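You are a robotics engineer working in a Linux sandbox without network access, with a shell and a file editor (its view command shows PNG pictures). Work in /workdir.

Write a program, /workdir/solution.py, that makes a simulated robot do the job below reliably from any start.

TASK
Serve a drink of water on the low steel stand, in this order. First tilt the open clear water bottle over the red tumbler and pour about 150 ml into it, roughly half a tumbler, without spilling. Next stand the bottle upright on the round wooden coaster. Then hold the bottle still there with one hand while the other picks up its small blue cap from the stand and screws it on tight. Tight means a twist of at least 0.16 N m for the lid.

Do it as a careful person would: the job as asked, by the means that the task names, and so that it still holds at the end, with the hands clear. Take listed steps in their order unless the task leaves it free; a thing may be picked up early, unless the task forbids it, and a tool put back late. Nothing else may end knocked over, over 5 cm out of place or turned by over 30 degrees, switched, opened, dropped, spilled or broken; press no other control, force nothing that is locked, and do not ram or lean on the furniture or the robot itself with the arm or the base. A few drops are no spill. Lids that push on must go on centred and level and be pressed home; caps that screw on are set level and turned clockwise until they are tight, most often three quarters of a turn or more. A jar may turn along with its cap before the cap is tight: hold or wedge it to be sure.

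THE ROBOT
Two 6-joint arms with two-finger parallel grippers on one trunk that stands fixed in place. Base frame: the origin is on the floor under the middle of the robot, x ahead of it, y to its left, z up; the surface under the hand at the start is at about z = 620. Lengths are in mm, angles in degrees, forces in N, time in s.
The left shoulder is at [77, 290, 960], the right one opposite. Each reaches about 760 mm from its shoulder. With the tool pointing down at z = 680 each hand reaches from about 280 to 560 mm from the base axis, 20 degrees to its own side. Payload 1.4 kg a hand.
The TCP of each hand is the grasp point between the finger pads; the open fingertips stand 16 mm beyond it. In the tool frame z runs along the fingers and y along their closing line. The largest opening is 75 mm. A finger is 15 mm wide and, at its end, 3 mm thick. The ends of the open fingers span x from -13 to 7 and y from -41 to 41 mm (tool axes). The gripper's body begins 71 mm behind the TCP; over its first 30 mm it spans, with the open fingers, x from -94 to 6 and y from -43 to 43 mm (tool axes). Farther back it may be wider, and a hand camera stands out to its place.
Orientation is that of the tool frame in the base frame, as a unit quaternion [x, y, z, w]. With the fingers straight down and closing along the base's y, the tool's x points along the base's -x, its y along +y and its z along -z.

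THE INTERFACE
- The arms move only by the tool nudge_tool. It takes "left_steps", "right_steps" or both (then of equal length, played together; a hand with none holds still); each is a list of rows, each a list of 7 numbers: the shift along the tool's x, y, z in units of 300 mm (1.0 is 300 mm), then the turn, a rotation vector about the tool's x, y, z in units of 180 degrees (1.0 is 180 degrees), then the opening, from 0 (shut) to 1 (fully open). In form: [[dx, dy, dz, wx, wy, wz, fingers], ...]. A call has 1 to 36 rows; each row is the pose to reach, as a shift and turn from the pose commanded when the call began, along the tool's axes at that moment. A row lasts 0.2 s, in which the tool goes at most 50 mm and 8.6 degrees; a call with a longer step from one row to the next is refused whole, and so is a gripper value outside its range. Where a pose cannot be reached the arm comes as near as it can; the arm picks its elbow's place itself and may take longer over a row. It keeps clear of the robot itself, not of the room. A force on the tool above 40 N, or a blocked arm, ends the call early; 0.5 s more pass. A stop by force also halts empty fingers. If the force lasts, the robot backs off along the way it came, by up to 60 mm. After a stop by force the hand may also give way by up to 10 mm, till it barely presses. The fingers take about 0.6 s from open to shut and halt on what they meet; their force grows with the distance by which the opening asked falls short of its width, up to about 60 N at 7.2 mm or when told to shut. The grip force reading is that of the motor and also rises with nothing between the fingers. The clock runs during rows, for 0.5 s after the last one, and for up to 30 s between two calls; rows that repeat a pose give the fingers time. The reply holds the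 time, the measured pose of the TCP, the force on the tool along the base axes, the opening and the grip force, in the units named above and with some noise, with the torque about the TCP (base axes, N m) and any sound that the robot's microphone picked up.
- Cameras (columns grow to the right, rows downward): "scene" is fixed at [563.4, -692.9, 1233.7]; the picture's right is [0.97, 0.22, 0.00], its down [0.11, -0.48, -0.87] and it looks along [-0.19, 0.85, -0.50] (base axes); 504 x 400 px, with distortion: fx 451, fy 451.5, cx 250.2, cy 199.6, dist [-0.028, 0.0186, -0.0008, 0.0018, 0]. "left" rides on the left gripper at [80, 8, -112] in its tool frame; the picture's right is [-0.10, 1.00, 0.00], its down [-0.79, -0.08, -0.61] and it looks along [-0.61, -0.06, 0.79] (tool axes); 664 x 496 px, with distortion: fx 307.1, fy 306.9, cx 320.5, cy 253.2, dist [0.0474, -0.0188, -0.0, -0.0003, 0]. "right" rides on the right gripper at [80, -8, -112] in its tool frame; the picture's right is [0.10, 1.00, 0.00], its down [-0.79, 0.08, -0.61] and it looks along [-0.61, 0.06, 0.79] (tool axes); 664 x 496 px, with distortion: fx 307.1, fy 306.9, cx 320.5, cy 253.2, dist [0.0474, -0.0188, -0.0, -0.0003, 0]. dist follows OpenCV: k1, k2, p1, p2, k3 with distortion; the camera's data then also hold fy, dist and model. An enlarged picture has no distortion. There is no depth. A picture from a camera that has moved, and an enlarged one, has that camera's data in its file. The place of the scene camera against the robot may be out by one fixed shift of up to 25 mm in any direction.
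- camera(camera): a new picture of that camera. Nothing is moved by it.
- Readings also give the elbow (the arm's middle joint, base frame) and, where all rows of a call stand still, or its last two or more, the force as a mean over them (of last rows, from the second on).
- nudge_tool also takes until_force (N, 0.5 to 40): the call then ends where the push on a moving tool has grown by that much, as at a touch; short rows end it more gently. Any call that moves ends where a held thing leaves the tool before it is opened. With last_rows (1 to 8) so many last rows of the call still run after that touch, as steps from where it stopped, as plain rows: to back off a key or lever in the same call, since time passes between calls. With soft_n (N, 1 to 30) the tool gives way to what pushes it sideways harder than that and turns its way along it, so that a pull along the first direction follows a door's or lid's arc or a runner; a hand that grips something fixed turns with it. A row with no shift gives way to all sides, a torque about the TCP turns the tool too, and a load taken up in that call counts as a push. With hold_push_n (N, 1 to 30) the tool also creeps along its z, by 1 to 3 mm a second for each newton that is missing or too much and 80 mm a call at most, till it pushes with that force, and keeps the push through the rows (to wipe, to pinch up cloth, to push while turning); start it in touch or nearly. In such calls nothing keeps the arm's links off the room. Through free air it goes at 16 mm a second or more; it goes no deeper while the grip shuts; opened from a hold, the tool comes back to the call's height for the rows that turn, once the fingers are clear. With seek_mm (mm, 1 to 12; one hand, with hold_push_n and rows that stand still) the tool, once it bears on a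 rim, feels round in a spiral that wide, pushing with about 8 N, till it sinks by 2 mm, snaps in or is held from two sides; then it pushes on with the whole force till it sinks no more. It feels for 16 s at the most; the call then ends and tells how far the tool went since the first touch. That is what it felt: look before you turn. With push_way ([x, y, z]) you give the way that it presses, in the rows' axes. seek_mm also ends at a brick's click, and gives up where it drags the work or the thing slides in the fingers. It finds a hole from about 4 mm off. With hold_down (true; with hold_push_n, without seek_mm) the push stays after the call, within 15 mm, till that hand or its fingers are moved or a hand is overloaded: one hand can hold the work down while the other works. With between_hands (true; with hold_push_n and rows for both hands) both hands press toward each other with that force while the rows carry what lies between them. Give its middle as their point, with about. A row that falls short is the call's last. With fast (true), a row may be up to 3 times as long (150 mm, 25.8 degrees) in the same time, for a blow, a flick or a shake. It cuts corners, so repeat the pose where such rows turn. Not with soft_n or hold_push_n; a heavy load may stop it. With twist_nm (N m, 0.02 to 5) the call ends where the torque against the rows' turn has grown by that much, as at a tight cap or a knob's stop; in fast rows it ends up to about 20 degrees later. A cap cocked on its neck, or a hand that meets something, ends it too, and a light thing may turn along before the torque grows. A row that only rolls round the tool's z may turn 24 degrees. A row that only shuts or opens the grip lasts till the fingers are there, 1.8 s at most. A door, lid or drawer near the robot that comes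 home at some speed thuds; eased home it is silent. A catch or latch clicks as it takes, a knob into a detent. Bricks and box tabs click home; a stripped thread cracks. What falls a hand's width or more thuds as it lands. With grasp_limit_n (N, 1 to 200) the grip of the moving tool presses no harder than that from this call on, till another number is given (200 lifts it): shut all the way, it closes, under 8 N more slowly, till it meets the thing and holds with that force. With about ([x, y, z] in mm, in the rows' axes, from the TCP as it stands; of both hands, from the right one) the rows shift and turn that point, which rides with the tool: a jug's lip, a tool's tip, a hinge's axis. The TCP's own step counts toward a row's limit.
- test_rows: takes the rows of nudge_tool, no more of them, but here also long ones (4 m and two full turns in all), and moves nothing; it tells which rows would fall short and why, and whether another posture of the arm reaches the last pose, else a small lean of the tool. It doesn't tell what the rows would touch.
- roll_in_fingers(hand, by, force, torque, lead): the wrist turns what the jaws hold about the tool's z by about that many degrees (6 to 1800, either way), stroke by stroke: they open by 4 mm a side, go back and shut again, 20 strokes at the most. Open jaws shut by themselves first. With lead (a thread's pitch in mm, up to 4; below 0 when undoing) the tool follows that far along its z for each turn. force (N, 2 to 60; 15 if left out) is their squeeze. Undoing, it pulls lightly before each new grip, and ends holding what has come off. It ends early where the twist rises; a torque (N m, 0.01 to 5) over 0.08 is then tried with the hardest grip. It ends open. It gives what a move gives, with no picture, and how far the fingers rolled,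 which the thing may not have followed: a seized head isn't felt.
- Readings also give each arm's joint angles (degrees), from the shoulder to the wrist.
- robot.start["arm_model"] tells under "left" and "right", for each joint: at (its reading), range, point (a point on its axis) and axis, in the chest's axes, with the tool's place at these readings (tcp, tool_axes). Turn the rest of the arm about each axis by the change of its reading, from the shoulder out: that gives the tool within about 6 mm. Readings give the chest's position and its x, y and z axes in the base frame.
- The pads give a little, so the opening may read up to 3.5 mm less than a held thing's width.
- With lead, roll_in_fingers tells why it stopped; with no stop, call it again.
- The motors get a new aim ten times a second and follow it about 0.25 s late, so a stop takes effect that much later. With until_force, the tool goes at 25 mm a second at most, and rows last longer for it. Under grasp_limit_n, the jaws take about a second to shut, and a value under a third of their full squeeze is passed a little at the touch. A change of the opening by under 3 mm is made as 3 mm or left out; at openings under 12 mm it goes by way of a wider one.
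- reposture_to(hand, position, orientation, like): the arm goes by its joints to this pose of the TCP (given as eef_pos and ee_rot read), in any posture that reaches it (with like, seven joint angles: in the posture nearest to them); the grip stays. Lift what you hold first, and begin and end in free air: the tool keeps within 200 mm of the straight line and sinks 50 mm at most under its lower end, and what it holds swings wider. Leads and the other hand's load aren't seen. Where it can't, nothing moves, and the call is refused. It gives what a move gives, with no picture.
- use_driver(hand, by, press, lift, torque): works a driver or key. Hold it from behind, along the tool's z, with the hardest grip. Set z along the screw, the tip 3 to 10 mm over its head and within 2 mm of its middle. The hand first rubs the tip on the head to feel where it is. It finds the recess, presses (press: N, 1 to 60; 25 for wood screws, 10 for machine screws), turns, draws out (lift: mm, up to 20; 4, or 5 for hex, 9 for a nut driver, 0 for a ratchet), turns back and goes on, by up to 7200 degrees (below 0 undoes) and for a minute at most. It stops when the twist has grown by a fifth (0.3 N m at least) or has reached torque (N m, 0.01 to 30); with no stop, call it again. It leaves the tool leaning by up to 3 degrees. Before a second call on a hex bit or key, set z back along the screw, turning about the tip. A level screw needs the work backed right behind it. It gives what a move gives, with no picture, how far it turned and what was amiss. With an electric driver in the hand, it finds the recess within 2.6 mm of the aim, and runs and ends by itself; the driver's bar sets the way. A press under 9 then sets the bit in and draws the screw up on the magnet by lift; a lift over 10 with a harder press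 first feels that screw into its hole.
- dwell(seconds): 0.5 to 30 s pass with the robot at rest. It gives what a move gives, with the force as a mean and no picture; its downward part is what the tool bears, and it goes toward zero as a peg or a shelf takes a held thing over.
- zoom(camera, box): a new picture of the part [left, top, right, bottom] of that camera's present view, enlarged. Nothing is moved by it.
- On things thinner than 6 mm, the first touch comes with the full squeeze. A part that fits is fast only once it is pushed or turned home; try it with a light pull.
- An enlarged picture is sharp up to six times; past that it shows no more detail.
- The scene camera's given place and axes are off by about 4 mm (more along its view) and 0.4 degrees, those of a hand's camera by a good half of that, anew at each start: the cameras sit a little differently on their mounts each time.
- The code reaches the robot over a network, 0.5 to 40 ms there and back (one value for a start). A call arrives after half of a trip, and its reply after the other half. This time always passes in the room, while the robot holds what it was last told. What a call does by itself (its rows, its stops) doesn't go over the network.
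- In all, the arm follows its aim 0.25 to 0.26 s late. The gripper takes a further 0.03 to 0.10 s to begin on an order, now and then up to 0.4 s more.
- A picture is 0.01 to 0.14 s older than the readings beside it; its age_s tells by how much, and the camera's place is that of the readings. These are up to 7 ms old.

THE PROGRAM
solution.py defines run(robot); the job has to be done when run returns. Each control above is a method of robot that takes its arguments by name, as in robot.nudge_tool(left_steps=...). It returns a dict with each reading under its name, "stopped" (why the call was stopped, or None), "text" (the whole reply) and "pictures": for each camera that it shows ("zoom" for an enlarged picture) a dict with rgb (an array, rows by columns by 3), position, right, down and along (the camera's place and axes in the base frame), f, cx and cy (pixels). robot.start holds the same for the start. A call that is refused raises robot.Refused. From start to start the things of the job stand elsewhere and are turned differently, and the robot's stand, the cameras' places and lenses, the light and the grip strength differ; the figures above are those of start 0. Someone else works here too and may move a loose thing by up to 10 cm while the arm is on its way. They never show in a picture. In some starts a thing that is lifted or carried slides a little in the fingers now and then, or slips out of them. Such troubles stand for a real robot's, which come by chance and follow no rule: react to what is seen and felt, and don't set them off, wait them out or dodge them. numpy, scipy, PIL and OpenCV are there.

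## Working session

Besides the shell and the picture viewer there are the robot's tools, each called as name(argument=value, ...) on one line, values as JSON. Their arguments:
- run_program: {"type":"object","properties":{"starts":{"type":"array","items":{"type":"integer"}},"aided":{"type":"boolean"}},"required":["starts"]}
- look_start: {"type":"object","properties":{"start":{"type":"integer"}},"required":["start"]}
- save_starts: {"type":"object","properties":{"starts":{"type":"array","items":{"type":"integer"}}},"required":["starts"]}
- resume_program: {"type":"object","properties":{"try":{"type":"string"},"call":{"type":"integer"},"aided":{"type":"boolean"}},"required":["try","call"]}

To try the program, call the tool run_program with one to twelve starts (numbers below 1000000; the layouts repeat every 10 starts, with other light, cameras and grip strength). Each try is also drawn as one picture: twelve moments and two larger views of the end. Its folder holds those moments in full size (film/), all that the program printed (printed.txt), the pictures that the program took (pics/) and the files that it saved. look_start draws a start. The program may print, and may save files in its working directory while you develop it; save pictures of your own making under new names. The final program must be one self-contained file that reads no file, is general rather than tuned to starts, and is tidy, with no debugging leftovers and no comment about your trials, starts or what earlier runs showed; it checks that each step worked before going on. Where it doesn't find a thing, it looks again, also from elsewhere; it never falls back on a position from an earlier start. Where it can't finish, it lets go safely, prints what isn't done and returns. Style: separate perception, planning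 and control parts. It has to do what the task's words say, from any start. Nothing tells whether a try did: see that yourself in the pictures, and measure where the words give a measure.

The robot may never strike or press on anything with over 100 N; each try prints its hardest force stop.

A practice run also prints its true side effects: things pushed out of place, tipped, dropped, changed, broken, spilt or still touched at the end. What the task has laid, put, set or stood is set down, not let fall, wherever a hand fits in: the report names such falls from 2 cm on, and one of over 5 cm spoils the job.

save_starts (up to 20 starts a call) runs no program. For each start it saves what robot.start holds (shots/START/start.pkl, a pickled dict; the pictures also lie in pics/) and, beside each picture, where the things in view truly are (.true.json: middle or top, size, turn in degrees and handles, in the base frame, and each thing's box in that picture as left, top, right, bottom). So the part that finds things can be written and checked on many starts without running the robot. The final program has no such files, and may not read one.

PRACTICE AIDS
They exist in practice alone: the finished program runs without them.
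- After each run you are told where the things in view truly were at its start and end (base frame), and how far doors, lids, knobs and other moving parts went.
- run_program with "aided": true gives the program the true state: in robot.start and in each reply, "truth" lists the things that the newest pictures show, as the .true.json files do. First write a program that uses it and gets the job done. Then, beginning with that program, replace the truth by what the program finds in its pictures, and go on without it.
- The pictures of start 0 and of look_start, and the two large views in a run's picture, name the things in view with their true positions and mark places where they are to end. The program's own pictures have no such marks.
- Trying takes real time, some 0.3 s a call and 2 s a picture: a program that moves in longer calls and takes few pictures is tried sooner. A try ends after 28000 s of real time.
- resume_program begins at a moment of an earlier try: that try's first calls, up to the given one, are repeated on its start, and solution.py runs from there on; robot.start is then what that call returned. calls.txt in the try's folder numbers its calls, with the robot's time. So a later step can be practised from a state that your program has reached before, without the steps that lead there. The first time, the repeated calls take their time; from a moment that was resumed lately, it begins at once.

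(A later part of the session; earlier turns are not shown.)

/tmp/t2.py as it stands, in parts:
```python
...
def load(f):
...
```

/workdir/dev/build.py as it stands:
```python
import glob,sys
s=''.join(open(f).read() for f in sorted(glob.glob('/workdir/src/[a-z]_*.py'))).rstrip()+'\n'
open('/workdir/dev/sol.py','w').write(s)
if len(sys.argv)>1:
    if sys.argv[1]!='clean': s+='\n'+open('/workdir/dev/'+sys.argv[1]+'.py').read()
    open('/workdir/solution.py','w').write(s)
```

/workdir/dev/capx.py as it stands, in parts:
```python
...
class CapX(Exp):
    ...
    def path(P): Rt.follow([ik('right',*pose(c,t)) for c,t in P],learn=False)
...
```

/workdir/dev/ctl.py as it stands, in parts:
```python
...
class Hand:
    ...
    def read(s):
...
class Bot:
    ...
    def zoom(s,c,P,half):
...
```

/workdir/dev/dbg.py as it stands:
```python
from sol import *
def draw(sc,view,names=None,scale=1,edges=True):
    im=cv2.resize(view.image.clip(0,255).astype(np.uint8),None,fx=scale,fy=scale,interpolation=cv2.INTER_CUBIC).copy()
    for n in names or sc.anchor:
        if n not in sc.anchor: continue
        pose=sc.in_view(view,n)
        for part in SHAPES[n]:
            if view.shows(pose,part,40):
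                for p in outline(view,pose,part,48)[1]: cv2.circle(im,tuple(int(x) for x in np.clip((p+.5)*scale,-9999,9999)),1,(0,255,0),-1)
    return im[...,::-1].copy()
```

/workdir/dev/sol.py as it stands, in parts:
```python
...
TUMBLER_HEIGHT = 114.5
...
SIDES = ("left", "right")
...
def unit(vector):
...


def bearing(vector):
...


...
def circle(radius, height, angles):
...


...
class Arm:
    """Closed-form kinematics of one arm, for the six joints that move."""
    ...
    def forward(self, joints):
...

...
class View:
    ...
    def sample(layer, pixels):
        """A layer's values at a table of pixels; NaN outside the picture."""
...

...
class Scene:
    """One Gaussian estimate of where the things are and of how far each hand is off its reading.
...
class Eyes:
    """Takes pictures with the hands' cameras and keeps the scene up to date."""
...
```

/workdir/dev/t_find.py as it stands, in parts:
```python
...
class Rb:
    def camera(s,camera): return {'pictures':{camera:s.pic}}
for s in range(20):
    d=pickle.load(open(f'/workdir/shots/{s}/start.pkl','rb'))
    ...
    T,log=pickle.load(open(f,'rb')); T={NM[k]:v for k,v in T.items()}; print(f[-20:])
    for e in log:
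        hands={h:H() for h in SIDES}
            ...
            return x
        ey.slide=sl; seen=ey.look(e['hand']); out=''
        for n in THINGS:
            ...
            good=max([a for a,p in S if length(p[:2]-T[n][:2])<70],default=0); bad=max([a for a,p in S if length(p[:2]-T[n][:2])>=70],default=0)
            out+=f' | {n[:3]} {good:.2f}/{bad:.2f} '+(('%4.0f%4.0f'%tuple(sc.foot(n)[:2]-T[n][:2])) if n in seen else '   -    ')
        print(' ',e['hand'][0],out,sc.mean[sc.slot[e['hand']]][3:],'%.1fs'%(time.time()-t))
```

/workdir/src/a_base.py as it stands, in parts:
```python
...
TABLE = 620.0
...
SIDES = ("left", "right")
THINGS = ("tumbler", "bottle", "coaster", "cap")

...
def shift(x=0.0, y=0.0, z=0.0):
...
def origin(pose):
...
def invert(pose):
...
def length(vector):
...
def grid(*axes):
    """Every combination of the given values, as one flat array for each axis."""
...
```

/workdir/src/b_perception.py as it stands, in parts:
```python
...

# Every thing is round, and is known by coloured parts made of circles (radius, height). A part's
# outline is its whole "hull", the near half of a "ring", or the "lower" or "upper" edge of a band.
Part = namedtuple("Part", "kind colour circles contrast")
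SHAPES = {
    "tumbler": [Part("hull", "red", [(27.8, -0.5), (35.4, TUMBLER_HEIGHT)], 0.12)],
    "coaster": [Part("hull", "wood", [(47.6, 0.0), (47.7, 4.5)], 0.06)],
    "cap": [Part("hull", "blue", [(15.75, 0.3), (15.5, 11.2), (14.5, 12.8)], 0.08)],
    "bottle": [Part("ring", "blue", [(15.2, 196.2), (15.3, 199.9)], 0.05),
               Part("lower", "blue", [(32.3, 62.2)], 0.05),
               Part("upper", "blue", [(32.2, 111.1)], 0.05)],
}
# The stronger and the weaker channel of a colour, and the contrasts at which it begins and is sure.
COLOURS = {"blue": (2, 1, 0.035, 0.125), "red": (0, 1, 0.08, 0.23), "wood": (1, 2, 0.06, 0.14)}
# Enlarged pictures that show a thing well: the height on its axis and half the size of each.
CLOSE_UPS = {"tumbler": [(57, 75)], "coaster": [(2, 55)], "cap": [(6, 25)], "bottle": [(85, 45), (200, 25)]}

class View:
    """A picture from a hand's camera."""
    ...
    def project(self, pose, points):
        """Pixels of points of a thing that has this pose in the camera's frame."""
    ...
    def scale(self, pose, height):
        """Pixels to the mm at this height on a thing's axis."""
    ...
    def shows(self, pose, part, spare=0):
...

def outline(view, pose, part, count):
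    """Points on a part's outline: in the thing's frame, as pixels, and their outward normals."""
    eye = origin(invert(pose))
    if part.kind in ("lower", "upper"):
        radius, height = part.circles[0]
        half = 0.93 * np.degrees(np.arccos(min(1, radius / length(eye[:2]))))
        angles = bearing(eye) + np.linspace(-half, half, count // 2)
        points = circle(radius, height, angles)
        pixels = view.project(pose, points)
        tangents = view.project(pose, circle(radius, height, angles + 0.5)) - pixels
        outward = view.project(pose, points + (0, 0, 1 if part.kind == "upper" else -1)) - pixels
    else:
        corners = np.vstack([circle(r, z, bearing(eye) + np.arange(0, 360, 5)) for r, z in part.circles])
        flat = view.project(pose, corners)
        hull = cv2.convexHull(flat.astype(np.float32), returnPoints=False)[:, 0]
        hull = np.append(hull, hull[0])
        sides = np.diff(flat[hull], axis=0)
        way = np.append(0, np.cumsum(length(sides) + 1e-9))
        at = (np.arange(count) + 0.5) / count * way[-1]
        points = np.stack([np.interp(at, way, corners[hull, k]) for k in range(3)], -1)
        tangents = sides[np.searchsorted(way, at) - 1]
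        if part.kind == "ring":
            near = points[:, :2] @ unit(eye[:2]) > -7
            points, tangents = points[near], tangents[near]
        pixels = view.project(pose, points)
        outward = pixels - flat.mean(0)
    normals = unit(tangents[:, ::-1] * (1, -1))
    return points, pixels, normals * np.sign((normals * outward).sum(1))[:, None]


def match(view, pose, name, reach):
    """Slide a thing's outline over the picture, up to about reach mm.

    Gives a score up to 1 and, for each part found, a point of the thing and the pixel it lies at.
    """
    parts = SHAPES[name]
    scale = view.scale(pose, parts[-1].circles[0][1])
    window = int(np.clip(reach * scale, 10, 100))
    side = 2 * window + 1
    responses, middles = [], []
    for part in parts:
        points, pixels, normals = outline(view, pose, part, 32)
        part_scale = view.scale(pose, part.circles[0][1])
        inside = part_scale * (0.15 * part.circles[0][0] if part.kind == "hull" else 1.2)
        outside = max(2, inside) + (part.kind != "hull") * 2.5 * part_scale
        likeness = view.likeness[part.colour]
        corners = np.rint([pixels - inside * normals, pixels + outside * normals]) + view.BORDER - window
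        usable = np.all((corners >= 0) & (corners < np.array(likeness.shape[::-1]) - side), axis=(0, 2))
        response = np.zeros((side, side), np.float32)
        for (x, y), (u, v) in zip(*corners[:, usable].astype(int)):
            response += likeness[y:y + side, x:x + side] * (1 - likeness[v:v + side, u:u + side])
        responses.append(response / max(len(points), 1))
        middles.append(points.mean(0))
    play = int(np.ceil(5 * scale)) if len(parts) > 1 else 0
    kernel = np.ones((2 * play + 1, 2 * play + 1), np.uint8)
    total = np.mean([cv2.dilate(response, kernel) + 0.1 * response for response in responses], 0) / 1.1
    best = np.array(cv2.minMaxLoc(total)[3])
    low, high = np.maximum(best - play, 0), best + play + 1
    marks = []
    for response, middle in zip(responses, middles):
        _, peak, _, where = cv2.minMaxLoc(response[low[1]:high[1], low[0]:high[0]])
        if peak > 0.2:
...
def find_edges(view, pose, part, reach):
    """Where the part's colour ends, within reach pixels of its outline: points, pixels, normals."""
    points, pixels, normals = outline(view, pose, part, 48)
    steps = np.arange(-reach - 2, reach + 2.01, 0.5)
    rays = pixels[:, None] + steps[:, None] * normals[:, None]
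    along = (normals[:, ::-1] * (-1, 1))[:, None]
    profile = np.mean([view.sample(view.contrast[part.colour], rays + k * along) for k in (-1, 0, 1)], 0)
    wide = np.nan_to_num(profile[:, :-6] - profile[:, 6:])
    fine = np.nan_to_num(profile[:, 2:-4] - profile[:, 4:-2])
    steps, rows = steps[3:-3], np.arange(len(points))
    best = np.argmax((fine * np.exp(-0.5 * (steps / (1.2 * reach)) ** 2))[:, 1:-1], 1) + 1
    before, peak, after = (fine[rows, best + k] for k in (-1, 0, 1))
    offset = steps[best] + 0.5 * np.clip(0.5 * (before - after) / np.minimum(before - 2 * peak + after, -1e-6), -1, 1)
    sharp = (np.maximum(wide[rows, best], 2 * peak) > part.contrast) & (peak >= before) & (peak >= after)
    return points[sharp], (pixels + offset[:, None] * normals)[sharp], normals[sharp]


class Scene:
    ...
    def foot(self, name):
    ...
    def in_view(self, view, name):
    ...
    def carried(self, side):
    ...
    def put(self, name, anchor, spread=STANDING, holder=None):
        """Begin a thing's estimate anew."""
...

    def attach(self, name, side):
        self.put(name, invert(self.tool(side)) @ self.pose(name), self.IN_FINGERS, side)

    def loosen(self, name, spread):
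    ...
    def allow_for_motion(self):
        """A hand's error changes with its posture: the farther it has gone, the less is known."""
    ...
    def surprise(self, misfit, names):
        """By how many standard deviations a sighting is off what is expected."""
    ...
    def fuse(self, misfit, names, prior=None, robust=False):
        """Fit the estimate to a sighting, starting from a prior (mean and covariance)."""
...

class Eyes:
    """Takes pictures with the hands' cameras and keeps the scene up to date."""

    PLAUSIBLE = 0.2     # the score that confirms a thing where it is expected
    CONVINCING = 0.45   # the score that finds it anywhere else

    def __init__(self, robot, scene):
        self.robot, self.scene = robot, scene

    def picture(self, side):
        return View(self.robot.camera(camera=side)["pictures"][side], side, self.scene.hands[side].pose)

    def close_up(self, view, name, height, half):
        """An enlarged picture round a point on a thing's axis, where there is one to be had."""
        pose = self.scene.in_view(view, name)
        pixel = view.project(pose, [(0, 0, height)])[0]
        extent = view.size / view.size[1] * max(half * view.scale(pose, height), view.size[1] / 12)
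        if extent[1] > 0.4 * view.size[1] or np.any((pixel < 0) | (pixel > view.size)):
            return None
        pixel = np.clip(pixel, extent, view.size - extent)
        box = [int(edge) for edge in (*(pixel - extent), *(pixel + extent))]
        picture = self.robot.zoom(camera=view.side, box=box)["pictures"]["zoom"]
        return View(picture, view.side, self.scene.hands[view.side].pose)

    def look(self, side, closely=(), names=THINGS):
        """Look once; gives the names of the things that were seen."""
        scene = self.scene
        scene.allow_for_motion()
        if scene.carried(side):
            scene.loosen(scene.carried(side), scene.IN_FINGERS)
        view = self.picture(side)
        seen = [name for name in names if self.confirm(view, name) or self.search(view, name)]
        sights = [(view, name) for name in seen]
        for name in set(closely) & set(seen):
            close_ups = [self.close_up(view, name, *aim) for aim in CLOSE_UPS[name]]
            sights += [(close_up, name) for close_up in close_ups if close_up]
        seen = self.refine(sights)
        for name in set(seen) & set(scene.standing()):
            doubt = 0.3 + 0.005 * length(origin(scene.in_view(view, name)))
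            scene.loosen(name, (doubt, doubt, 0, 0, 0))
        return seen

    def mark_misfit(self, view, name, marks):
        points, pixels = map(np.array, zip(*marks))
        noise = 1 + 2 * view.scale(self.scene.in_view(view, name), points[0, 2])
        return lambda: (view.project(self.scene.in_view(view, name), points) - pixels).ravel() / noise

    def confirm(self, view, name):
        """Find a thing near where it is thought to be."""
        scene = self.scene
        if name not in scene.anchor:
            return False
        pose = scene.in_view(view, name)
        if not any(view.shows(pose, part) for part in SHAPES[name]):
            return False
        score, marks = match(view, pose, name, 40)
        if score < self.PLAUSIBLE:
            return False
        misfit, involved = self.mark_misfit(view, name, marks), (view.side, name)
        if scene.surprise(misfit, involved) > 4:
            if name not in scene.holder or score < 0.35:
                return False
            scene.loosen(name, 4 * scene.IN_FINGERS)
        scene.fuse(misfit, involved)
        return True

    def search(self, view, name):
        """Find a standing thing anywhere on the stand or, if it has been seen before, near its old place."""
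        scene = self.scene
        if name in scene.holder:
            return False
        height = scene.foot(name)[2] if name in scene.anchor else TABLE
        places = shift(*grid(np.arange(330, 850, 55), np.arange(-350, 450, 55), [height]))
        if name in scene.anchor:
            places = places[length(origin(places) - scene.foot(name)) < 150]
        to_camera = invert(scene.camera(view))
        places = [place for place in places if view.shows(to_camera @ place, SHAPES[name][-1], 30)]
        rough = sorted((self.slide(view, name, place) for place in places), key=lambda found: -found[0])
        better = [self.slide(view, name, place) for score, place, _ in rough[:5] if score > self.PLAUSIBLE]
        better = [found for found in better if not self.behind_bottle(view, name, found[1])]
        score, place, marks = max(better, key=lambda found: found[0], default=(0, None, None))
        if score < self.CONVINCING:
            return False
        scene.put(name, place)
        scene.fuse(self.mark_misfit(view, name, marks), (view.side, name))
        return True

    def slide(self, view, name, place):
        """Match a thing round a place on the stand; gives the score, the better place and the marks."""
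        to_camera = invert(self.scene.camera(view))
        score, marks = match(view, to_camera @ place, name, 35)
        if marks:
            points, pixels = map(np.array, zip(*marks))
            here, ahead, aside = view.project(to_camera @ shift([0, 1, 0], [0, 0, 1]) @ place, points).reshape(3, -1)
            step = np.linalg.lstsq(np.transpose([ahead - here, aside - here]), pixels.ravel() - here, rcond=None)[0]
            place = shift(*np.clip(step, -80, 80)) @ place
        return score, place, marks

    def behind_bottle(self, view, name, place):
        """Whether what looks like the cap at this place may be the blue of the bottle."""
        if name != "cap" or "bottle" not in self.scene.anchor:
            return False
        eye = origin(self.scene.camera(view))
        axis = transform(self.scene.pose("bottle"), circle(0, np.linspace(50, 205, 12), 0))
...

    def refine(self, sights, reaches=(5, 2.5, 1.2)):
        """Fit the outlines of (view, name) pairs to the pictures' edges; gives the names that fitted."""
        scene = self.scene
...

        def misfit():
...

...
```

View /tmp/m.png

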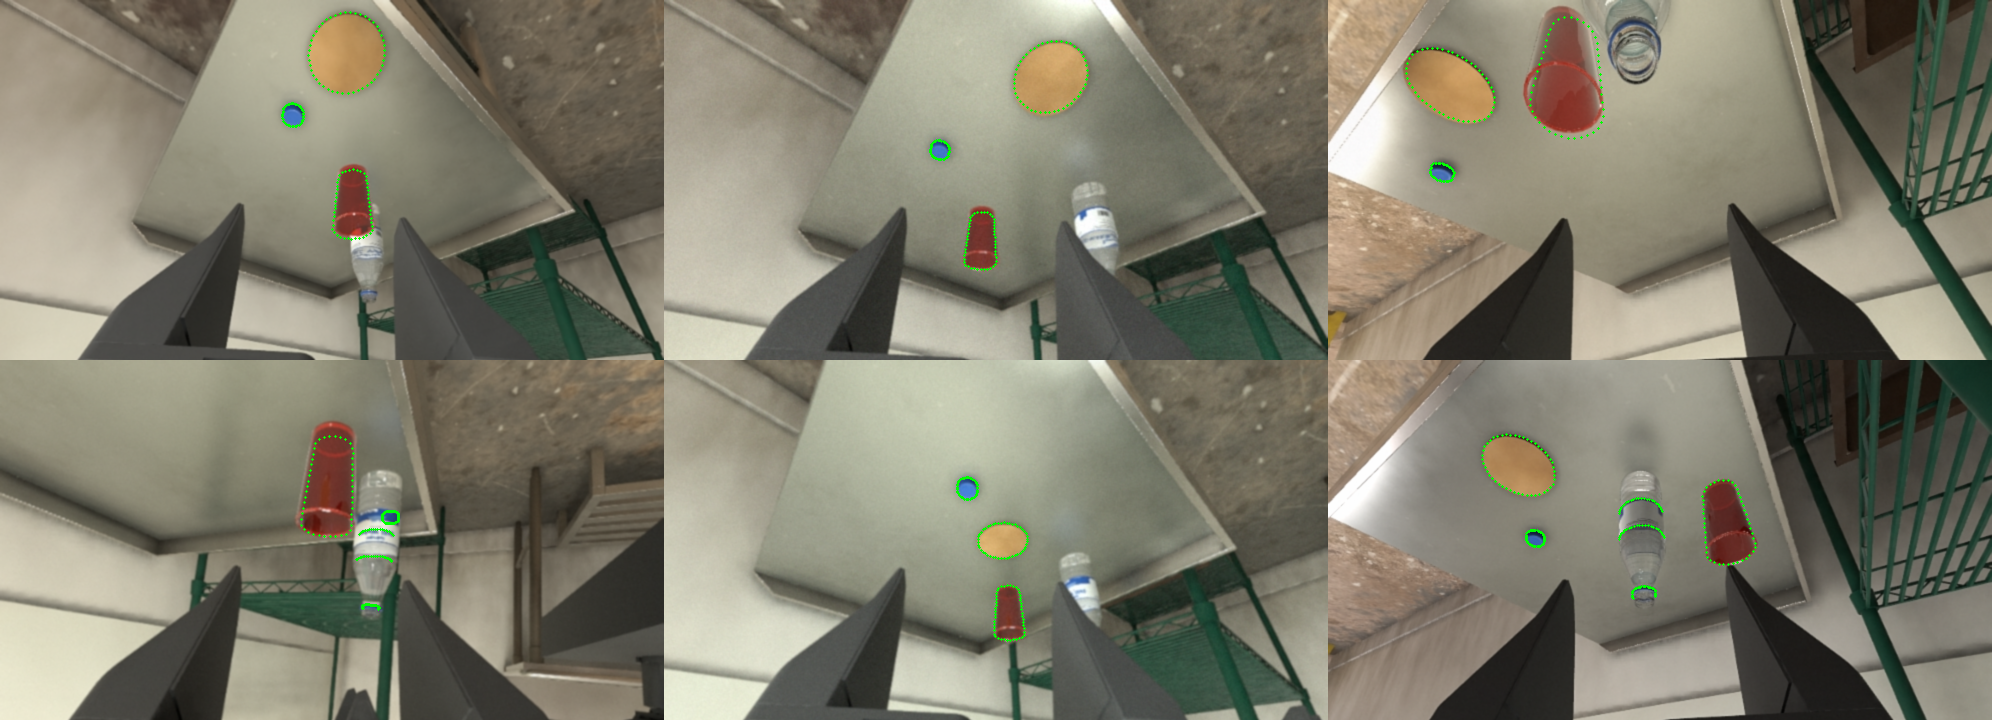

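```bash
cd /workdir; python3 - <<'E'
s=open('src/b_perception.py').read()
i=s.index('class Eyes:')
s=s[:i]+'''class Eyes:
    """Takes pictures with the hands' cameras and keeps the scene up to date."""

    PLAUSIBLE = 0.2     # the score that confirms a thing where it is expected
    CONVINCING = {"tumbler": 0.5, "coaster": 0.75, "cap": 0.8, "bottle": 0.5}   # and anywhere else

    def __init__(self, robot, scene):
        self.robot, self.scene = robot, scene

    def picture(self, side):
        return View(self.robot.camera(camera=side)["pictures"][side], side, self.scene.hands[side].pose)

    def close_up(self, view, place, height, half):
        """An enlarged picture round a point on the axis of a place, where there is one to be had."""
        pose = invert(self.scene.camera(view)) @ place
        pixel = view.project(pose, [(0, 0, height)])[0]
        extent = view.size / view.size[1] * max(half * view.scale(pose, height), view.size[1] / 12)
        if extent[1] > 0.4 * view.size[1] or np.any((pixel < 0) | (pixel > view.size)):
            return None
        pixel = np.clip(pixel, extent, view.size - extent)
        box = [int(edge) for edge in (*(pixel - extent), *(pixel + extent))]
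        picture = self.robot.zoom(camera=view.side, box=box)["pictures"]["zoom"]
        return View(picture, view.side, self.scene.hands[view.side].pose)

    def look(self, side, closely=(), names=THINGS):
        """Look once; gives the names of the things that were seen."""
        scene = self.scene
        scene.allow_for_motion()
        if scene.carried(side):
            scene.loosen(scene.carried(side), scene.IN_FINGERS)
        view = self.picture(side)
        return {name for name in names if self.locate(view, name, name in closely)}

    def locate(self, view, name, closely):
        """Fit a thing where it is expected or, failing that, wherever it is found."""
        scene = self.scene
        for find, least in ((self.confirm, 0.15), (self.search, 0.35)):
            before = scene.save()
            views = find(view, name)
            if views and closely:
                views += filter(None, [self.close_up(view, scene.pose(name), *aim) for aim in CLOSE_UPS[name]])
            if views and self.refine(views, name) >= least:
                if name not in scene.holder:
                    doubt = 0.3 + 0.005 * length(origin(scene.in_view(view, name)))
                    scene.loosen(name, (doubt, doubt, 0, 0, 0))
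                return True
            scene.restore(before)
        return False

    def mark_misfit(self, view, name, marks):
        points, pixels = map(np.array, zip(*marks))
        noise = 1 + 2.5 * view.scale(self.scene.in_view(view, name), points[0, 2])
        return lambda: (view.project(self.scene.in_view(view, name), points) - pixels).ravel() / noise

    def confirm(self, view, name):
        """Find a thing near where it is thought to be; gives the pictures that show it."""
        scene = self.scene
        if name not in scene.anchor:
            return []
        pose = scene.in_view(view, name)
        if not any(view.shows(pose, part) for part in SHAPES[name]):
            return []
        score, marks = match(view, pose, name, 40)
        if score < self.PLAUSIBLE:
            return []
        misfit, involved = self.mark_misfit(view, name, marks), (view.side, name)
        if scene.surprise(misfit, involved) > 4:
            if name not in scene.holder or score < 0.35:
                return []
            scene.loosen(name, 4 * scene.IN_FINGERS)
        scene.fuse(misfit, involved)
        return [view]

    def search(self, view, name):
        """Find a standing thing anywhere on the stand or, if it has been seen before, round its old place."""
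        scene = self.scene
        if name in scene.holder:
            return []
        known = name in scene.anchor
        places = shift(*grid(np.arange(330, 850, 55), np.arange(-350, 450, 55), [scene.foot(name)[2] if known else TABLE]))
        if known:
            places = places[length(origin(places) - scene.foot(name)) < 150]
        score, place, marks = self.best_place(view, name, places)
        if name == "bottle" and not known and score > self.PLAUSIBLE:
            view = self.close_up(view, place, 120, 140) or view
            score, place, marks = self.best_place(view, name, places)
        if score < self.CONVINCING[name]:
            return []
        scene.put(name, place)
        scene.fuse(self.mark_misfit(view, name, marks), (view.side, name))
        return [view]

    def best_place(self, view, name, places):
        to_camera = invert(self.scene.camera(view))
        places = [place for place in places if view.shows(to_camera @ place, SHAPES[name][-1], 30)]
        rough = sorted((self.slide(view, name, place) for place in places), key=lambda found: -found[0])
        better = [self.slide(view, name, place) for score, place, _ in rough[:6] if score > self.PLAUSIBLE]
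        better = [found for found in better if not self.behind_bottle(view, name, found[1])]
        return max(better, key=lambda found: found[0], default=(0, None, None))

'''+s[s.index('    def slide(self'):s.index('    def refine(self')]+'''    def refine(self, views, name, reaches=(12, 6, 2.5, 1.2)):
        """Fit a thing's outline to the edges in these pictures; gives the share of it that fitted."""
        scene = self.scene
        prior = scene.mean.copy(), scene.cov

        def misfit():
            pose = scene.in_view(views[0], name)
            return np.concatenate([((view.project(pose, points) - pixels) * normals).sum(1)
                                   for view, points, pixels, normals in edges])

        for reach in reaches:
            pose, edges, shares = scene.in_view(views[0], name), [], []
            for view, part in product(views, SHAPES[name]):
                if view.shows(pose, part, 20):
                    pixel_reach = max(1.5, reach * max(0.7, view.scale(pose, part.circles[0][1])))
                    points, pixels, normals, share = find_edges(view, pose, part, pixel_reach)
                    shares.append(share)
                    if len(points) >= 5:
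                        edges.append((view, points, pixels, normals / max(0.5, 0.25 * pixel_reach)))
            if not edges:
                return 0.0
            scene.fuse(misfit, (views[0].side, name), prior, robust=True)
        return np.mean(shares)


'''
s=s.replace('''    return points[sharp], (pixels + offset[:, None] * normals)[sharp], normals[sharp]''','''    return points[sharp], (pixels + offset[:, None] * normals)[sharp], normals[sharp], sharp.mean()''')
s=s.replace('''"""Where the part's colour ends, within reach pixels of its outline: points, pixels, normals."""''','''"""Where the part's colour ends, within reach pixels of its outline.

    Gives the points that have such an edge, its pixels and normals, and their share of the outline.
    """''')
s=s.replace('''    def attach(self''','''    def save(self):
        return self.mean.copy(), self.cov.copy(), dict(self.anchor)

    def restore(self, saved):
        self.mean, self.cov, self.anchor = saved

    def attach(self''')
open('src/b_perception.py','w').write(s)
s=open('src/a_base.py').read()
s=s.replace('THINGS = ("tumbler", "bottle", "coaster", "cap")','THINGS = ("coaster", "tumbler", "bottle", "cap")')
open('src/a_base.py','w').write(s)
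s=open('dev/t_find.py').read()
s=s.replace("    def camera(s,camera): return {'pictures':{camera:s.pic}}","    def camera(s,camera): return {'pictures':{camera:s.pic}}\n    def zoom(s,camera,box): return {'pictures':{'zoom':s.pic}}")
s=s.replace("ey.slide=sl;","ey.slide=sl; sh={}; rf=ey.refine; ey.refine=lambda v,n: sh.setdefault(n,rf(v,n));")
s=s.replace("{good:.2f}/{bad:.2f} '","{max(good,bad):.2f} {sh.get(n,0):.2f}'").replace("for e in log:","for e in [log[i] for i in (0,-3,-2)]:")
open('dev/t_find.py','w').write(s)
E
python3 dev/build.py; python3 dev/t_find.py
```

```text
/009_start1/data.pkl
  r  | coa 1.00 0.90   9   6 | tum 0.77 0.31   -     | bot 0.42 0.00   -     | cap 1.00 0.77  12  10 [-0.  -0.7 -0.2] 0.9s
  l  | coa 0.99 0.77  -8  -1 | tum 0.70 0.29   -     | bot 0.45 0.00   -     | cap 1.00 0.50  -6  -8 [ 0.2  1.3 -0.3] 0.9s
  r  | coa 0.00 0.00   -     | tum 0.83 0.33   -     | bot 0.51 0.00   -     | cap 0.45 0.00   -     [0. 0. 0.] 0.6s
009_start10/data.pkl
  r  | coa 1.00 0.90   1  -1 | tum 0.75 0.52   7   5 | bot 0.81 0.48   1  -1 | cap 0.89 0.65   1  -2 [ 0.3 -1.2 -0.2] 0.9s
  l  | coa 0.66 0.00   -     | tum 0.72 0.31   -     | bot 0.42 0.00   -     | cap 1.00 0.85  24 -25 [ 1.7 -1.8 -0.5] 0.8s
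  r  | coa 0.00 0.00   -     | tum 0.73 0.29   -     | bot 0.60 0.48  -0  -4 | cap 0.00 0.00   -     [ 0.7  0.5 -0.9] 0.6s
/009_start2/data.pkl
  r  | coa 1.00 0.85  -2  -2 | tum 0.73 0.40  -2   3 | bot 0.38 0.00   -     | cap 1.00 0.54   5   1 [ 0.7  0.9 -0.5] 0.9s
  l  | coa 1.00 0.85   9  -6 | tum 0.76 0.38  12  -4 | bot 0.60 0.44   6  -3 | cap 1.00 0.77  15 -11 [-0.8 -0.7  0.6] 0.9s
  r  | coa 0.50 0.00   -     | tum 0.80 0.40  19  23 | bot 0.72 0.35   -     | cap 0.69 0.00   -     [-0.2  0.9  0.2] 0.6s
/009_start3/data.pkl
  r  | coa 1.00 0.81  12   7 | tum 0.80 0.42  25  30 | bot 0.34 0.00   -     | cap 1.00 0.83  21  15 [ 0.7  2.4 -0.7] 0.8s
  l  | coa 1.00 0.90  22   3 | tum 0.53 0.33   -     | bot 0.58 0.43   7   7 | cap 1.00 0.71  27  14 [-0.4 -1.1  0.4] 0.9s
  r  | coa 0.00 0.00   -     | tum 0.82 0.40  30  39 | bot 0.74 0.27   -     | cap 0.58 0.00   -     [-0.5  2.8  1.1] 0.6s
/009_start5/data.pkl
  r  | coa 1.00 0.90  -4   9 | tum 0.78 0.31   -     | bot 0.68 0.47  -9   4 | cap 1.00 0.65   1  13 [ 0.1  4.2 -0. ] 1.0s
  l  | coa 1.00 0.92   9  -5 | tum 0.78 0.40  15 -14 | bot 0.38 0.00   -     | cap 1.00 0.79  10 -11 [ 2.1 -4.7 -0.9] 0.8s
  r  | coa 0.00 0.00   -     | tum 0.82 0.31   -     | bot 0.77 0.63  -8   3 | cap 0.00 0.00   -     [0.2 4.8 0. ] 0.5s
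/009_start7/data.pkl
  r  | coa 1.00 0.79  12   0 | tum 0.68 0.33   -     | bot 0.34 0.00   -     | cap 1.00 0.81  11   1 [-1.8  1.   1.3] 0.9s
  l  | coa 1.00 0.83   0  -6 | tum 0.42 0.00   -     | bot 0.48 0.00   -     | cap 0.99 0.46   1 -10 [ 0.6 -1.1 -0.3] 0.9s
  r  | coa 0.00 0.00   -     | tum 0.77 0.15   -     | bot 0.76 0.40  12   8 | cap 0.00 0.00   -     [0.1 2.7 0.5] 0.5s
/009_start8/data.pkl
  r  | coa 1.00 0.81  10  -5 | tum 0.61 0.29   -     | bot 0.67 0.26   -     | cap 1.00 0.69   6  -8 [ 2.7  4.3 -0.8] 0.9s
  l  | coa 1.00 0.92  15  -5 | tum 0.49 0.00   -     | bot 0.26 0.00   -     | cap 0.99 0.67  27  -3 [-2.9  1.1  1.3] 0.8s
  r  | coa 0.24 0.00   -     | tum 0.81 0.42   5  39 | bot 0.71 0.15   -     | cap 0.61 0.00   -     [ 0.2  3.5 -0.4] 0.6s
/009_start9/data.pkl
  r  | coa 1.00 0.81  11  -6 | tum 0.00 0.00   -     | bot 0.56 0.37  17  -9 | cap 1.00 0.75   7 -10 [ 4.2 -2.4 -2.8] 0.9s
  l  | coa 1.00 0.81  10   2 | tum 0.70 0.38   0  10 | bot 0.58 0.53   4   6 | cap 1.00 0.58  13   5 [-0.1  0.3 -0.2] 0.9s
  r  | coa 0.00 0.00   -     | tum 0.00 0.00   -     | bot 0.40 0.00   -     | cap 0.52 0.00   -     [0. 0. 0.] 0.4s
```

```bash
cd /workdir; cat > /tmp/t5.py <<'E'
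import sys,time,pickle,glob; sys.path.insert(0,'/workdir/dev')
from dbg import *
np.set_printoptions(precision=2,suppress=True,linewidth=200)
class H: pass
class Rb:
    def camera(s,camera): return {'pictures':{camera:s.pic}}
    def zoom(s,camera,box): return {'pictures':{'zoom':s.pic}}
out=[]
for st,k in [(10,-2),(7,-2),(5,0),(8,-2)]:
    T,log=pickle.load(open(f'/workdir/runs/009_start{st}/data.pkl','rb')); e=log[k]
    hands={h:H() for h in SIDES}
    for h in SIDES: hands[h].joints=e['q']; hands[h].pose=Arm(h).forward(e['q'])
    sc=Scene(hands); r=Rb(); r.pic=e['pics'][0]; ey=Eyes(r,sc); v=ey.picture(e['hand']); ey.search(v,'tumbler'); print(ey.refine([v],'tumbler'))
    pose=sc.in_view(v,'tumbler'); P,px,N=outline(v,pose,SHAPES['tumbler'][0],48); c=px.mean(0).astype(int)
    im=draw(sc,v,scale=4)
    for p in find_edges(v,pose,SHAPES['tumbler'][0],4)[1]: cv2.circle(im,tuple(int(x) for x in (p+.5)*4),2,(255,255,0),-1)
    im=np.pad(im,((300,300),(300,300),(0,0))); out.append(im[c[1]*4:c[1]*4+600,c[0]*4+100:c[0]*4+500])
    if st==10: print(v.sample(v.contrast['red'],px[::6,None]+np.arange(-5,5.1)[:,None]*N[::6,None]))
cv2.imwrite('/tmp/m.png',np.hstack(out))
E
python3 /tmp/t5.py
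```

```text
0.2916666666666667
[[0.22 0.2  0.18 0.16 0.13 0.09 0.05 0.03 0.01 0.01 0.01]
 [0.23 0.21 0.17 0.13 0.09 0.05 0.03 0.02 0.01 0.01 0.01]
 [0.31 0.25 0.19 0.13 0.09 0.05 0.03 0.02 0.01 0.01 0.01]
 [0.29 0.32 0.35 0.32 0.29 0.25 0.12 0.06 0.04 0.03 0.03]
 [0.2  0.16 0.13 0.13 0.14 0.11 0.07 0.04 0.02 0.02 0.01]
 [0.21 0.19 0.15 0.11 0.06 0.03 0.02 0.01 0.01 0.01 0.01]
 [0.25 0.21 0.17 0.12 0.07 0.04 0.02 0.01 0.01 0.01 0.01]
 [0.4  0.43 0.44 0.41 0.34 0.21 0.1  0.04 0.01 0.01 0.01]]
0.14583333333333334
0.6041666666666666
0.375
```

View /tmp/m.png

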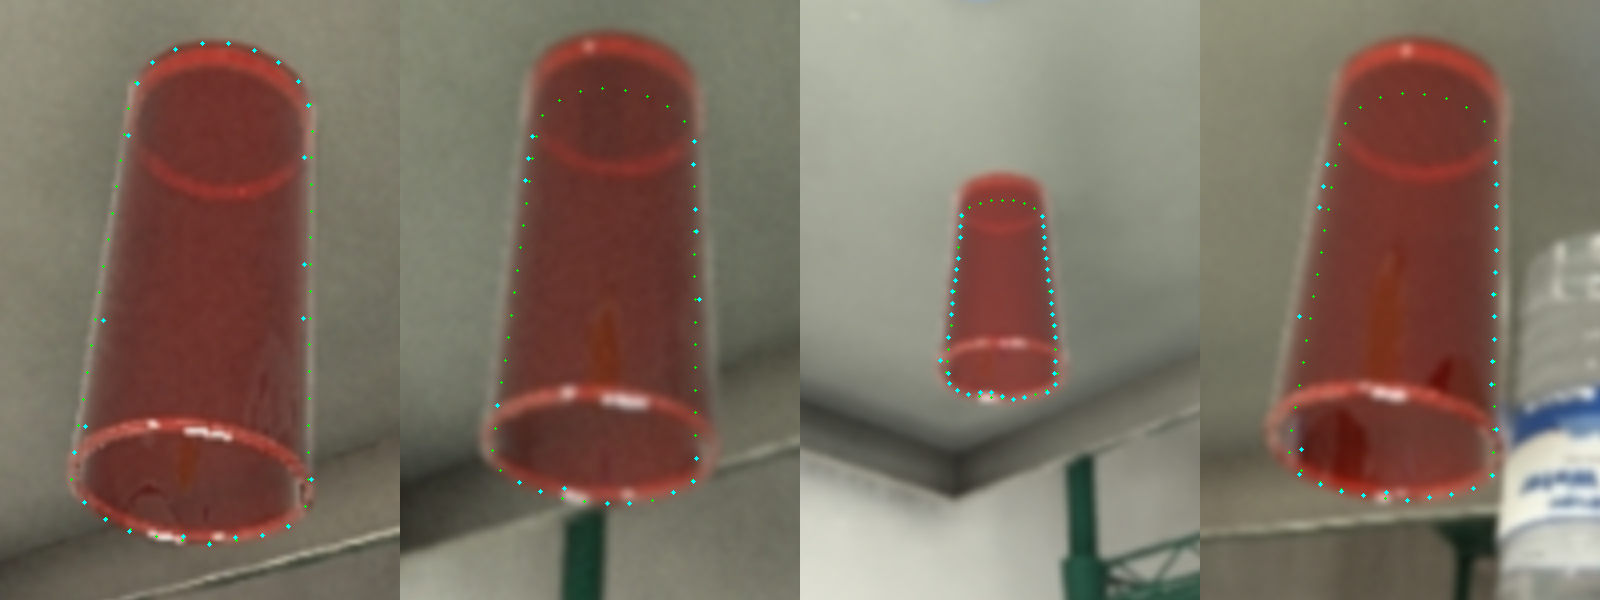

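```bash
cd /workdir; python3 - <<'E'
s=open('src/b_perception.py').read()
a=s.index('# Every thing is round'); b=s.index('# The stronger and')
s=s[:a]+'''# Every thing is round, and is known by coloured parts made of circles (radius, height). A part's
# outline is its whole "hull", the near half of a "ring", its two "sides", the near "lower" or "upper"
# edge of a band, or a "far" rim. Its colour is sure at inset mm inside, and drops by at least contrast.
Part = namedtuple("Part", "kind colour circles inset contrast")
SHAPES = {
    "tumbler": [Part("lower", "red", [(27.8, -0.5)], 3.0, 0.1),
                Part("far", "red", [(35.4, TUMBLER_HEIGHT)], 3.0, 0.1),
                Part("sides", "red", [(26.6, 12.0), (32.6, 105.0)], 4.0, 0.06)],
    "coaster": [Part("hull", "wood", [(47.6, 0.0), (47.7, 4.5)], 7.0, 0.06)],
    "cap": [Part("hull", "blue", [(15.75, 0.3), (15.5, 11.2), (14.5, 12.8)], 2.4, 0.08)],
    "bottle": [Part("ring", "blue", [(15.2, 196.2), (15.3, 199.9)], 1.2, 0.05),
               Part("lower", "blue", [(32.3, 62.2)], 1.2, 0.05),
               Part("upper", "blue", [(32.2, 111.1)], 1.2, 0.05)],
}
'''+s[b:]
a=s.index('def outline'); b=s.index('def match')
s=s[:a]+'''def outline(view, pose, part, count):
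    """Points on a part's outline: in the thing's frame, as pixels, and their outward normals."""
    eye = origin(invert(pose))
    radius, height = part.circles[0]
    near_half = np.degrees(np.arccos(min(1, radius / length(eye[:2]))))
    if part.kind in ("hull", "ring"):
        corners = np.vstack([circle(r, z, bearing(eye) + np.arange(0, 360, 5)) for r, z in part.circles])
        flat = view.project(pose, corners)
        hull = cv2.convexHull(flat.astype(np.float32), returnPoints=False)[:, 0]
        hull = np.append(hull, hull[0])
        way = np.append(0, np.cumsum(length(np.diff(flat[hull], axis=0)) + 1e-9))
        at = (np.arange(count) + 0.5) / count * way[-1]
        points = np.stack([np.interp(at, way, corners[hull, k]) for k in range(3)], -1)
        onward = corners[hull[np.searchsorted(way, at)]]
        outside = 2 * points - corners.mean(0)
        if part.kind == "ring":
            near = points[:, :2] @ unit(eye[:2]) > -7
            points, onward, outside = points[near], onward[near], outside[near]
    elif part.kind == "sides":
        radii, heights = np.linspace(*part.circles, count // 4).T
        points = np.vstack([circle(radii, heights, bearing(eye) + k * near_half) for k in (-1, 1)])
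        onward, outside = points * (1.002, 1.002, 1) + (0, 0, 1), points * (1.1, 1.1, 1)
    else:
        middle, half = (180, 80) if part.kind == "far" else (0, 0.93 * near_half)
        angles = bearing(eye) + middle + np.linspace(-half, half, count // 2)
        points, onward = circle(radius, height, angles), circle(radius, height, angles + 0.5)
        outside = points + (0, 0, -1 if part.kind == "lower" else 1)
    pixels = view.project(pose, points)
    normals = unit((view.project(pose, onward) - pixels)[:, ::-1] * (1, -1))
    return points, pixels, normals * np.sign((normals * (view.project(pose, outside) - pixels)).sum(1))[:, None]


'''+s[b:]
s=s.replace('''        inside = part_scale * (0.15 * part.circles[0][0] if part.kind == "hull" else 1.2)
        outside = max(2, inside) + (part.kind != "hull") * 2.5 * part_scale
''','''        inside, outside = part.inset * part_scale, 2 + max(part.inset, 2.5) * part_scale
''').replace("play = int(np.ceil(5 * scale))","play = int(np.ceil(7 * scale))")
open('src/b_perception.py','w').write(s)
E
python3 dev/build.py; python3 dev/t_find.py
```

```text
/009_start1/data.pkl
  r  | coa 1.00 0.85   7   5 | tum 0.95 0.60   7  13 | bot 0.42 0.00   -     | cap 1.00 0.77   9   8 [-0.  -0.3  0.5] 1.1s
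  l  | coa 0.99 0.79  -9  -1 | tum 0.94 0.58  -2  -5 | bot 0.45 0.00   -     | cap 1.00 0.58  -7  -7 [ 0.2  1.4 -0.3] 1.0s
  r  | coa 0.00 0.00   -     | tum 0.97 0.69   3   7 | bot 0.49 0.00   -     | cap 0.49 0.00   -     [-0.3  0.8  1. ] 0.7s
009_start10/data.pkl
  r  | coa 1.00 0.83   0  -2 | tum 0.91 0.67   4  -4 | bot 0.81 0.48   2  -2 | cap 0.98 0.65  -2  -3 [ 0.3 -0.9  0.3] 1.1s
  l  | coa 0.65 0.00   -     | tum 0.94 0.63  20  -4 | bot 0.41 0.00   -     | cap 1.00 0.71  21 -11 [ 1.3 -1.3 -0.8] 0.9s
  r  | coa 0.00 0.00   -     | tum 0.92 0.75  -2  -3 | bot 0.60 0.47  -2  -0 | cap 0.00 0.00   -     [-0.1 -0.1 -0.3] 0.7s
/009_start2/data.pkl
  r  | coa 1.00 0.90  -5  -3 | tum 0.94 0.62  -8   2 | bot 0.39 0.00   -     | cap 1.00 0.71   0   1 [ 0.3  1.2 -0.1] 1.0s
  l  | coa 1.00 0.88   9  -6 | tum 0.95 0.49  11  -3 | bot 0.60 0.48   6  -3 | cap 1.00 0.77  13 -10 [-0.8 -0.7  0.9] 1.0s
  r  | coa 0.50 0.00   -     | tum 0.96 0.65  -4   2 | bot 0.74 0.50  -4  -2 | cap 0.00 0.00   -     [-0.6  1.7  0.4] 0.7s
/009_start3/data.pkl
  r  | coa 1.00 0.81   5   9 | tum 0.97 0.58  11  20 | bot 0.35 0.00   -     | cap 1.00 0.75  10  13 [-0.1  3.3  0.2] 1.0s
  l  | coa 1.00 0.83  25   3 | tum 0.55 0.42  27  16 | bot 0.58 0.50  10   6 | cap 1.00 0.65  31  11 [-0.6 -1.4  0.5] 1.0s
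  r  | coa 0.00 0.00   -     | tum 0.98 0.56  10  17 | bot 0.74 0.53   1  13 | cap 0.00 0.00   -     [0.1 2.8 1.3] 0.7s
/009_start5/data.pkl
  r  | coa 1.00 0.71   2   8 | tum 0.93 0.46   4  10 | bot 0.68 0.49  -1   2 | cap 1.00 0.77   5  10 [0.6 4.1 0.6] 1.0s
  l  | coa 1.00 0.88   6  -4 | tum 0.98 0.68  12 -13 | bot 0.38 0.00   -     | cap 1.00 0.69   7 -10 [ 2.1 -4.3 -0.8] 1.0s
  r  | coa 0.00 0.00   -     | tum 0.96 0.40   3  14 | bot 0.80 0.54  -4   7 | cap 0.00 0.00   -     [0.4 4.  0.5] 0.5s
/009_start7/data.pkl
  r  | coa 1.00 0.81  13  -1 | tum 0.88 0.33   -     | bot 0.35 0.00   -     | cap 1.00 0.79  12  -0 [-1.6  1.   1.3] 1.0s
  l  | coa 1.00 0.83  -0  -5 | tum 0.47 0.00   -     | bot 0.48 0.00   -     | cap 1.00 0.40   1  -9 [ 0.6 -1.  -0.4] 0.9s
  r  | coa 0.00 0.00   -     | tum 0.93 0.67  11   1 | bot 0.78 0.43  10   9 | cap 0.00 0.00   -     [-0.8  2.5  1.1] 0.5s
/009_start8/data.pkl
  r  | coa 1.00 0.60   9  -3 | tum 0.86 0.54  16  -6 | bot 0.68 0.29   -     | cap 1.00 0.50   1  -7 [2.4 4.6 0.4] 1.0s
  l  | coa 1.00 0.92  17  -5 | tum 0.60 0.12   -     | bot 0.27 0.00   -     | cap 1.00 0.65  30  -3 [-3.1  1.   0.9] 0.9s
  r  | coa 0.25 0.00   -     | tum 0.94 0.47  -6   2 | bot 0.72 0.37   4  14 | cap 0.00 0.00   -     [ 1.5  5.5 -1.1] 0.7s
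/009_start9/data.pkl
  r  | coa 1.00 0.79  12  -6 | tum 0.23 0.00   -     | bot 0.55 0.38  18 -10 | cap 1.00 0.69   7 -11 [ 4.3 -2.4 -2.7] 1.0s
  l  | coa 1.00 0.83   9   2 | tum 0.95 0.46   1   8 | bot 0.58 0.52   4   5 | cap 1.00 0.58  12   4 [0.  0.3 0. ] 1.0s
  r  | coa 0.00 0.00   -     | tum 0.20 0.00   -     | bot 0.42 0.00   -     | cap 0.62 0.00   -     [0. 0. 0.] 0.5s
```

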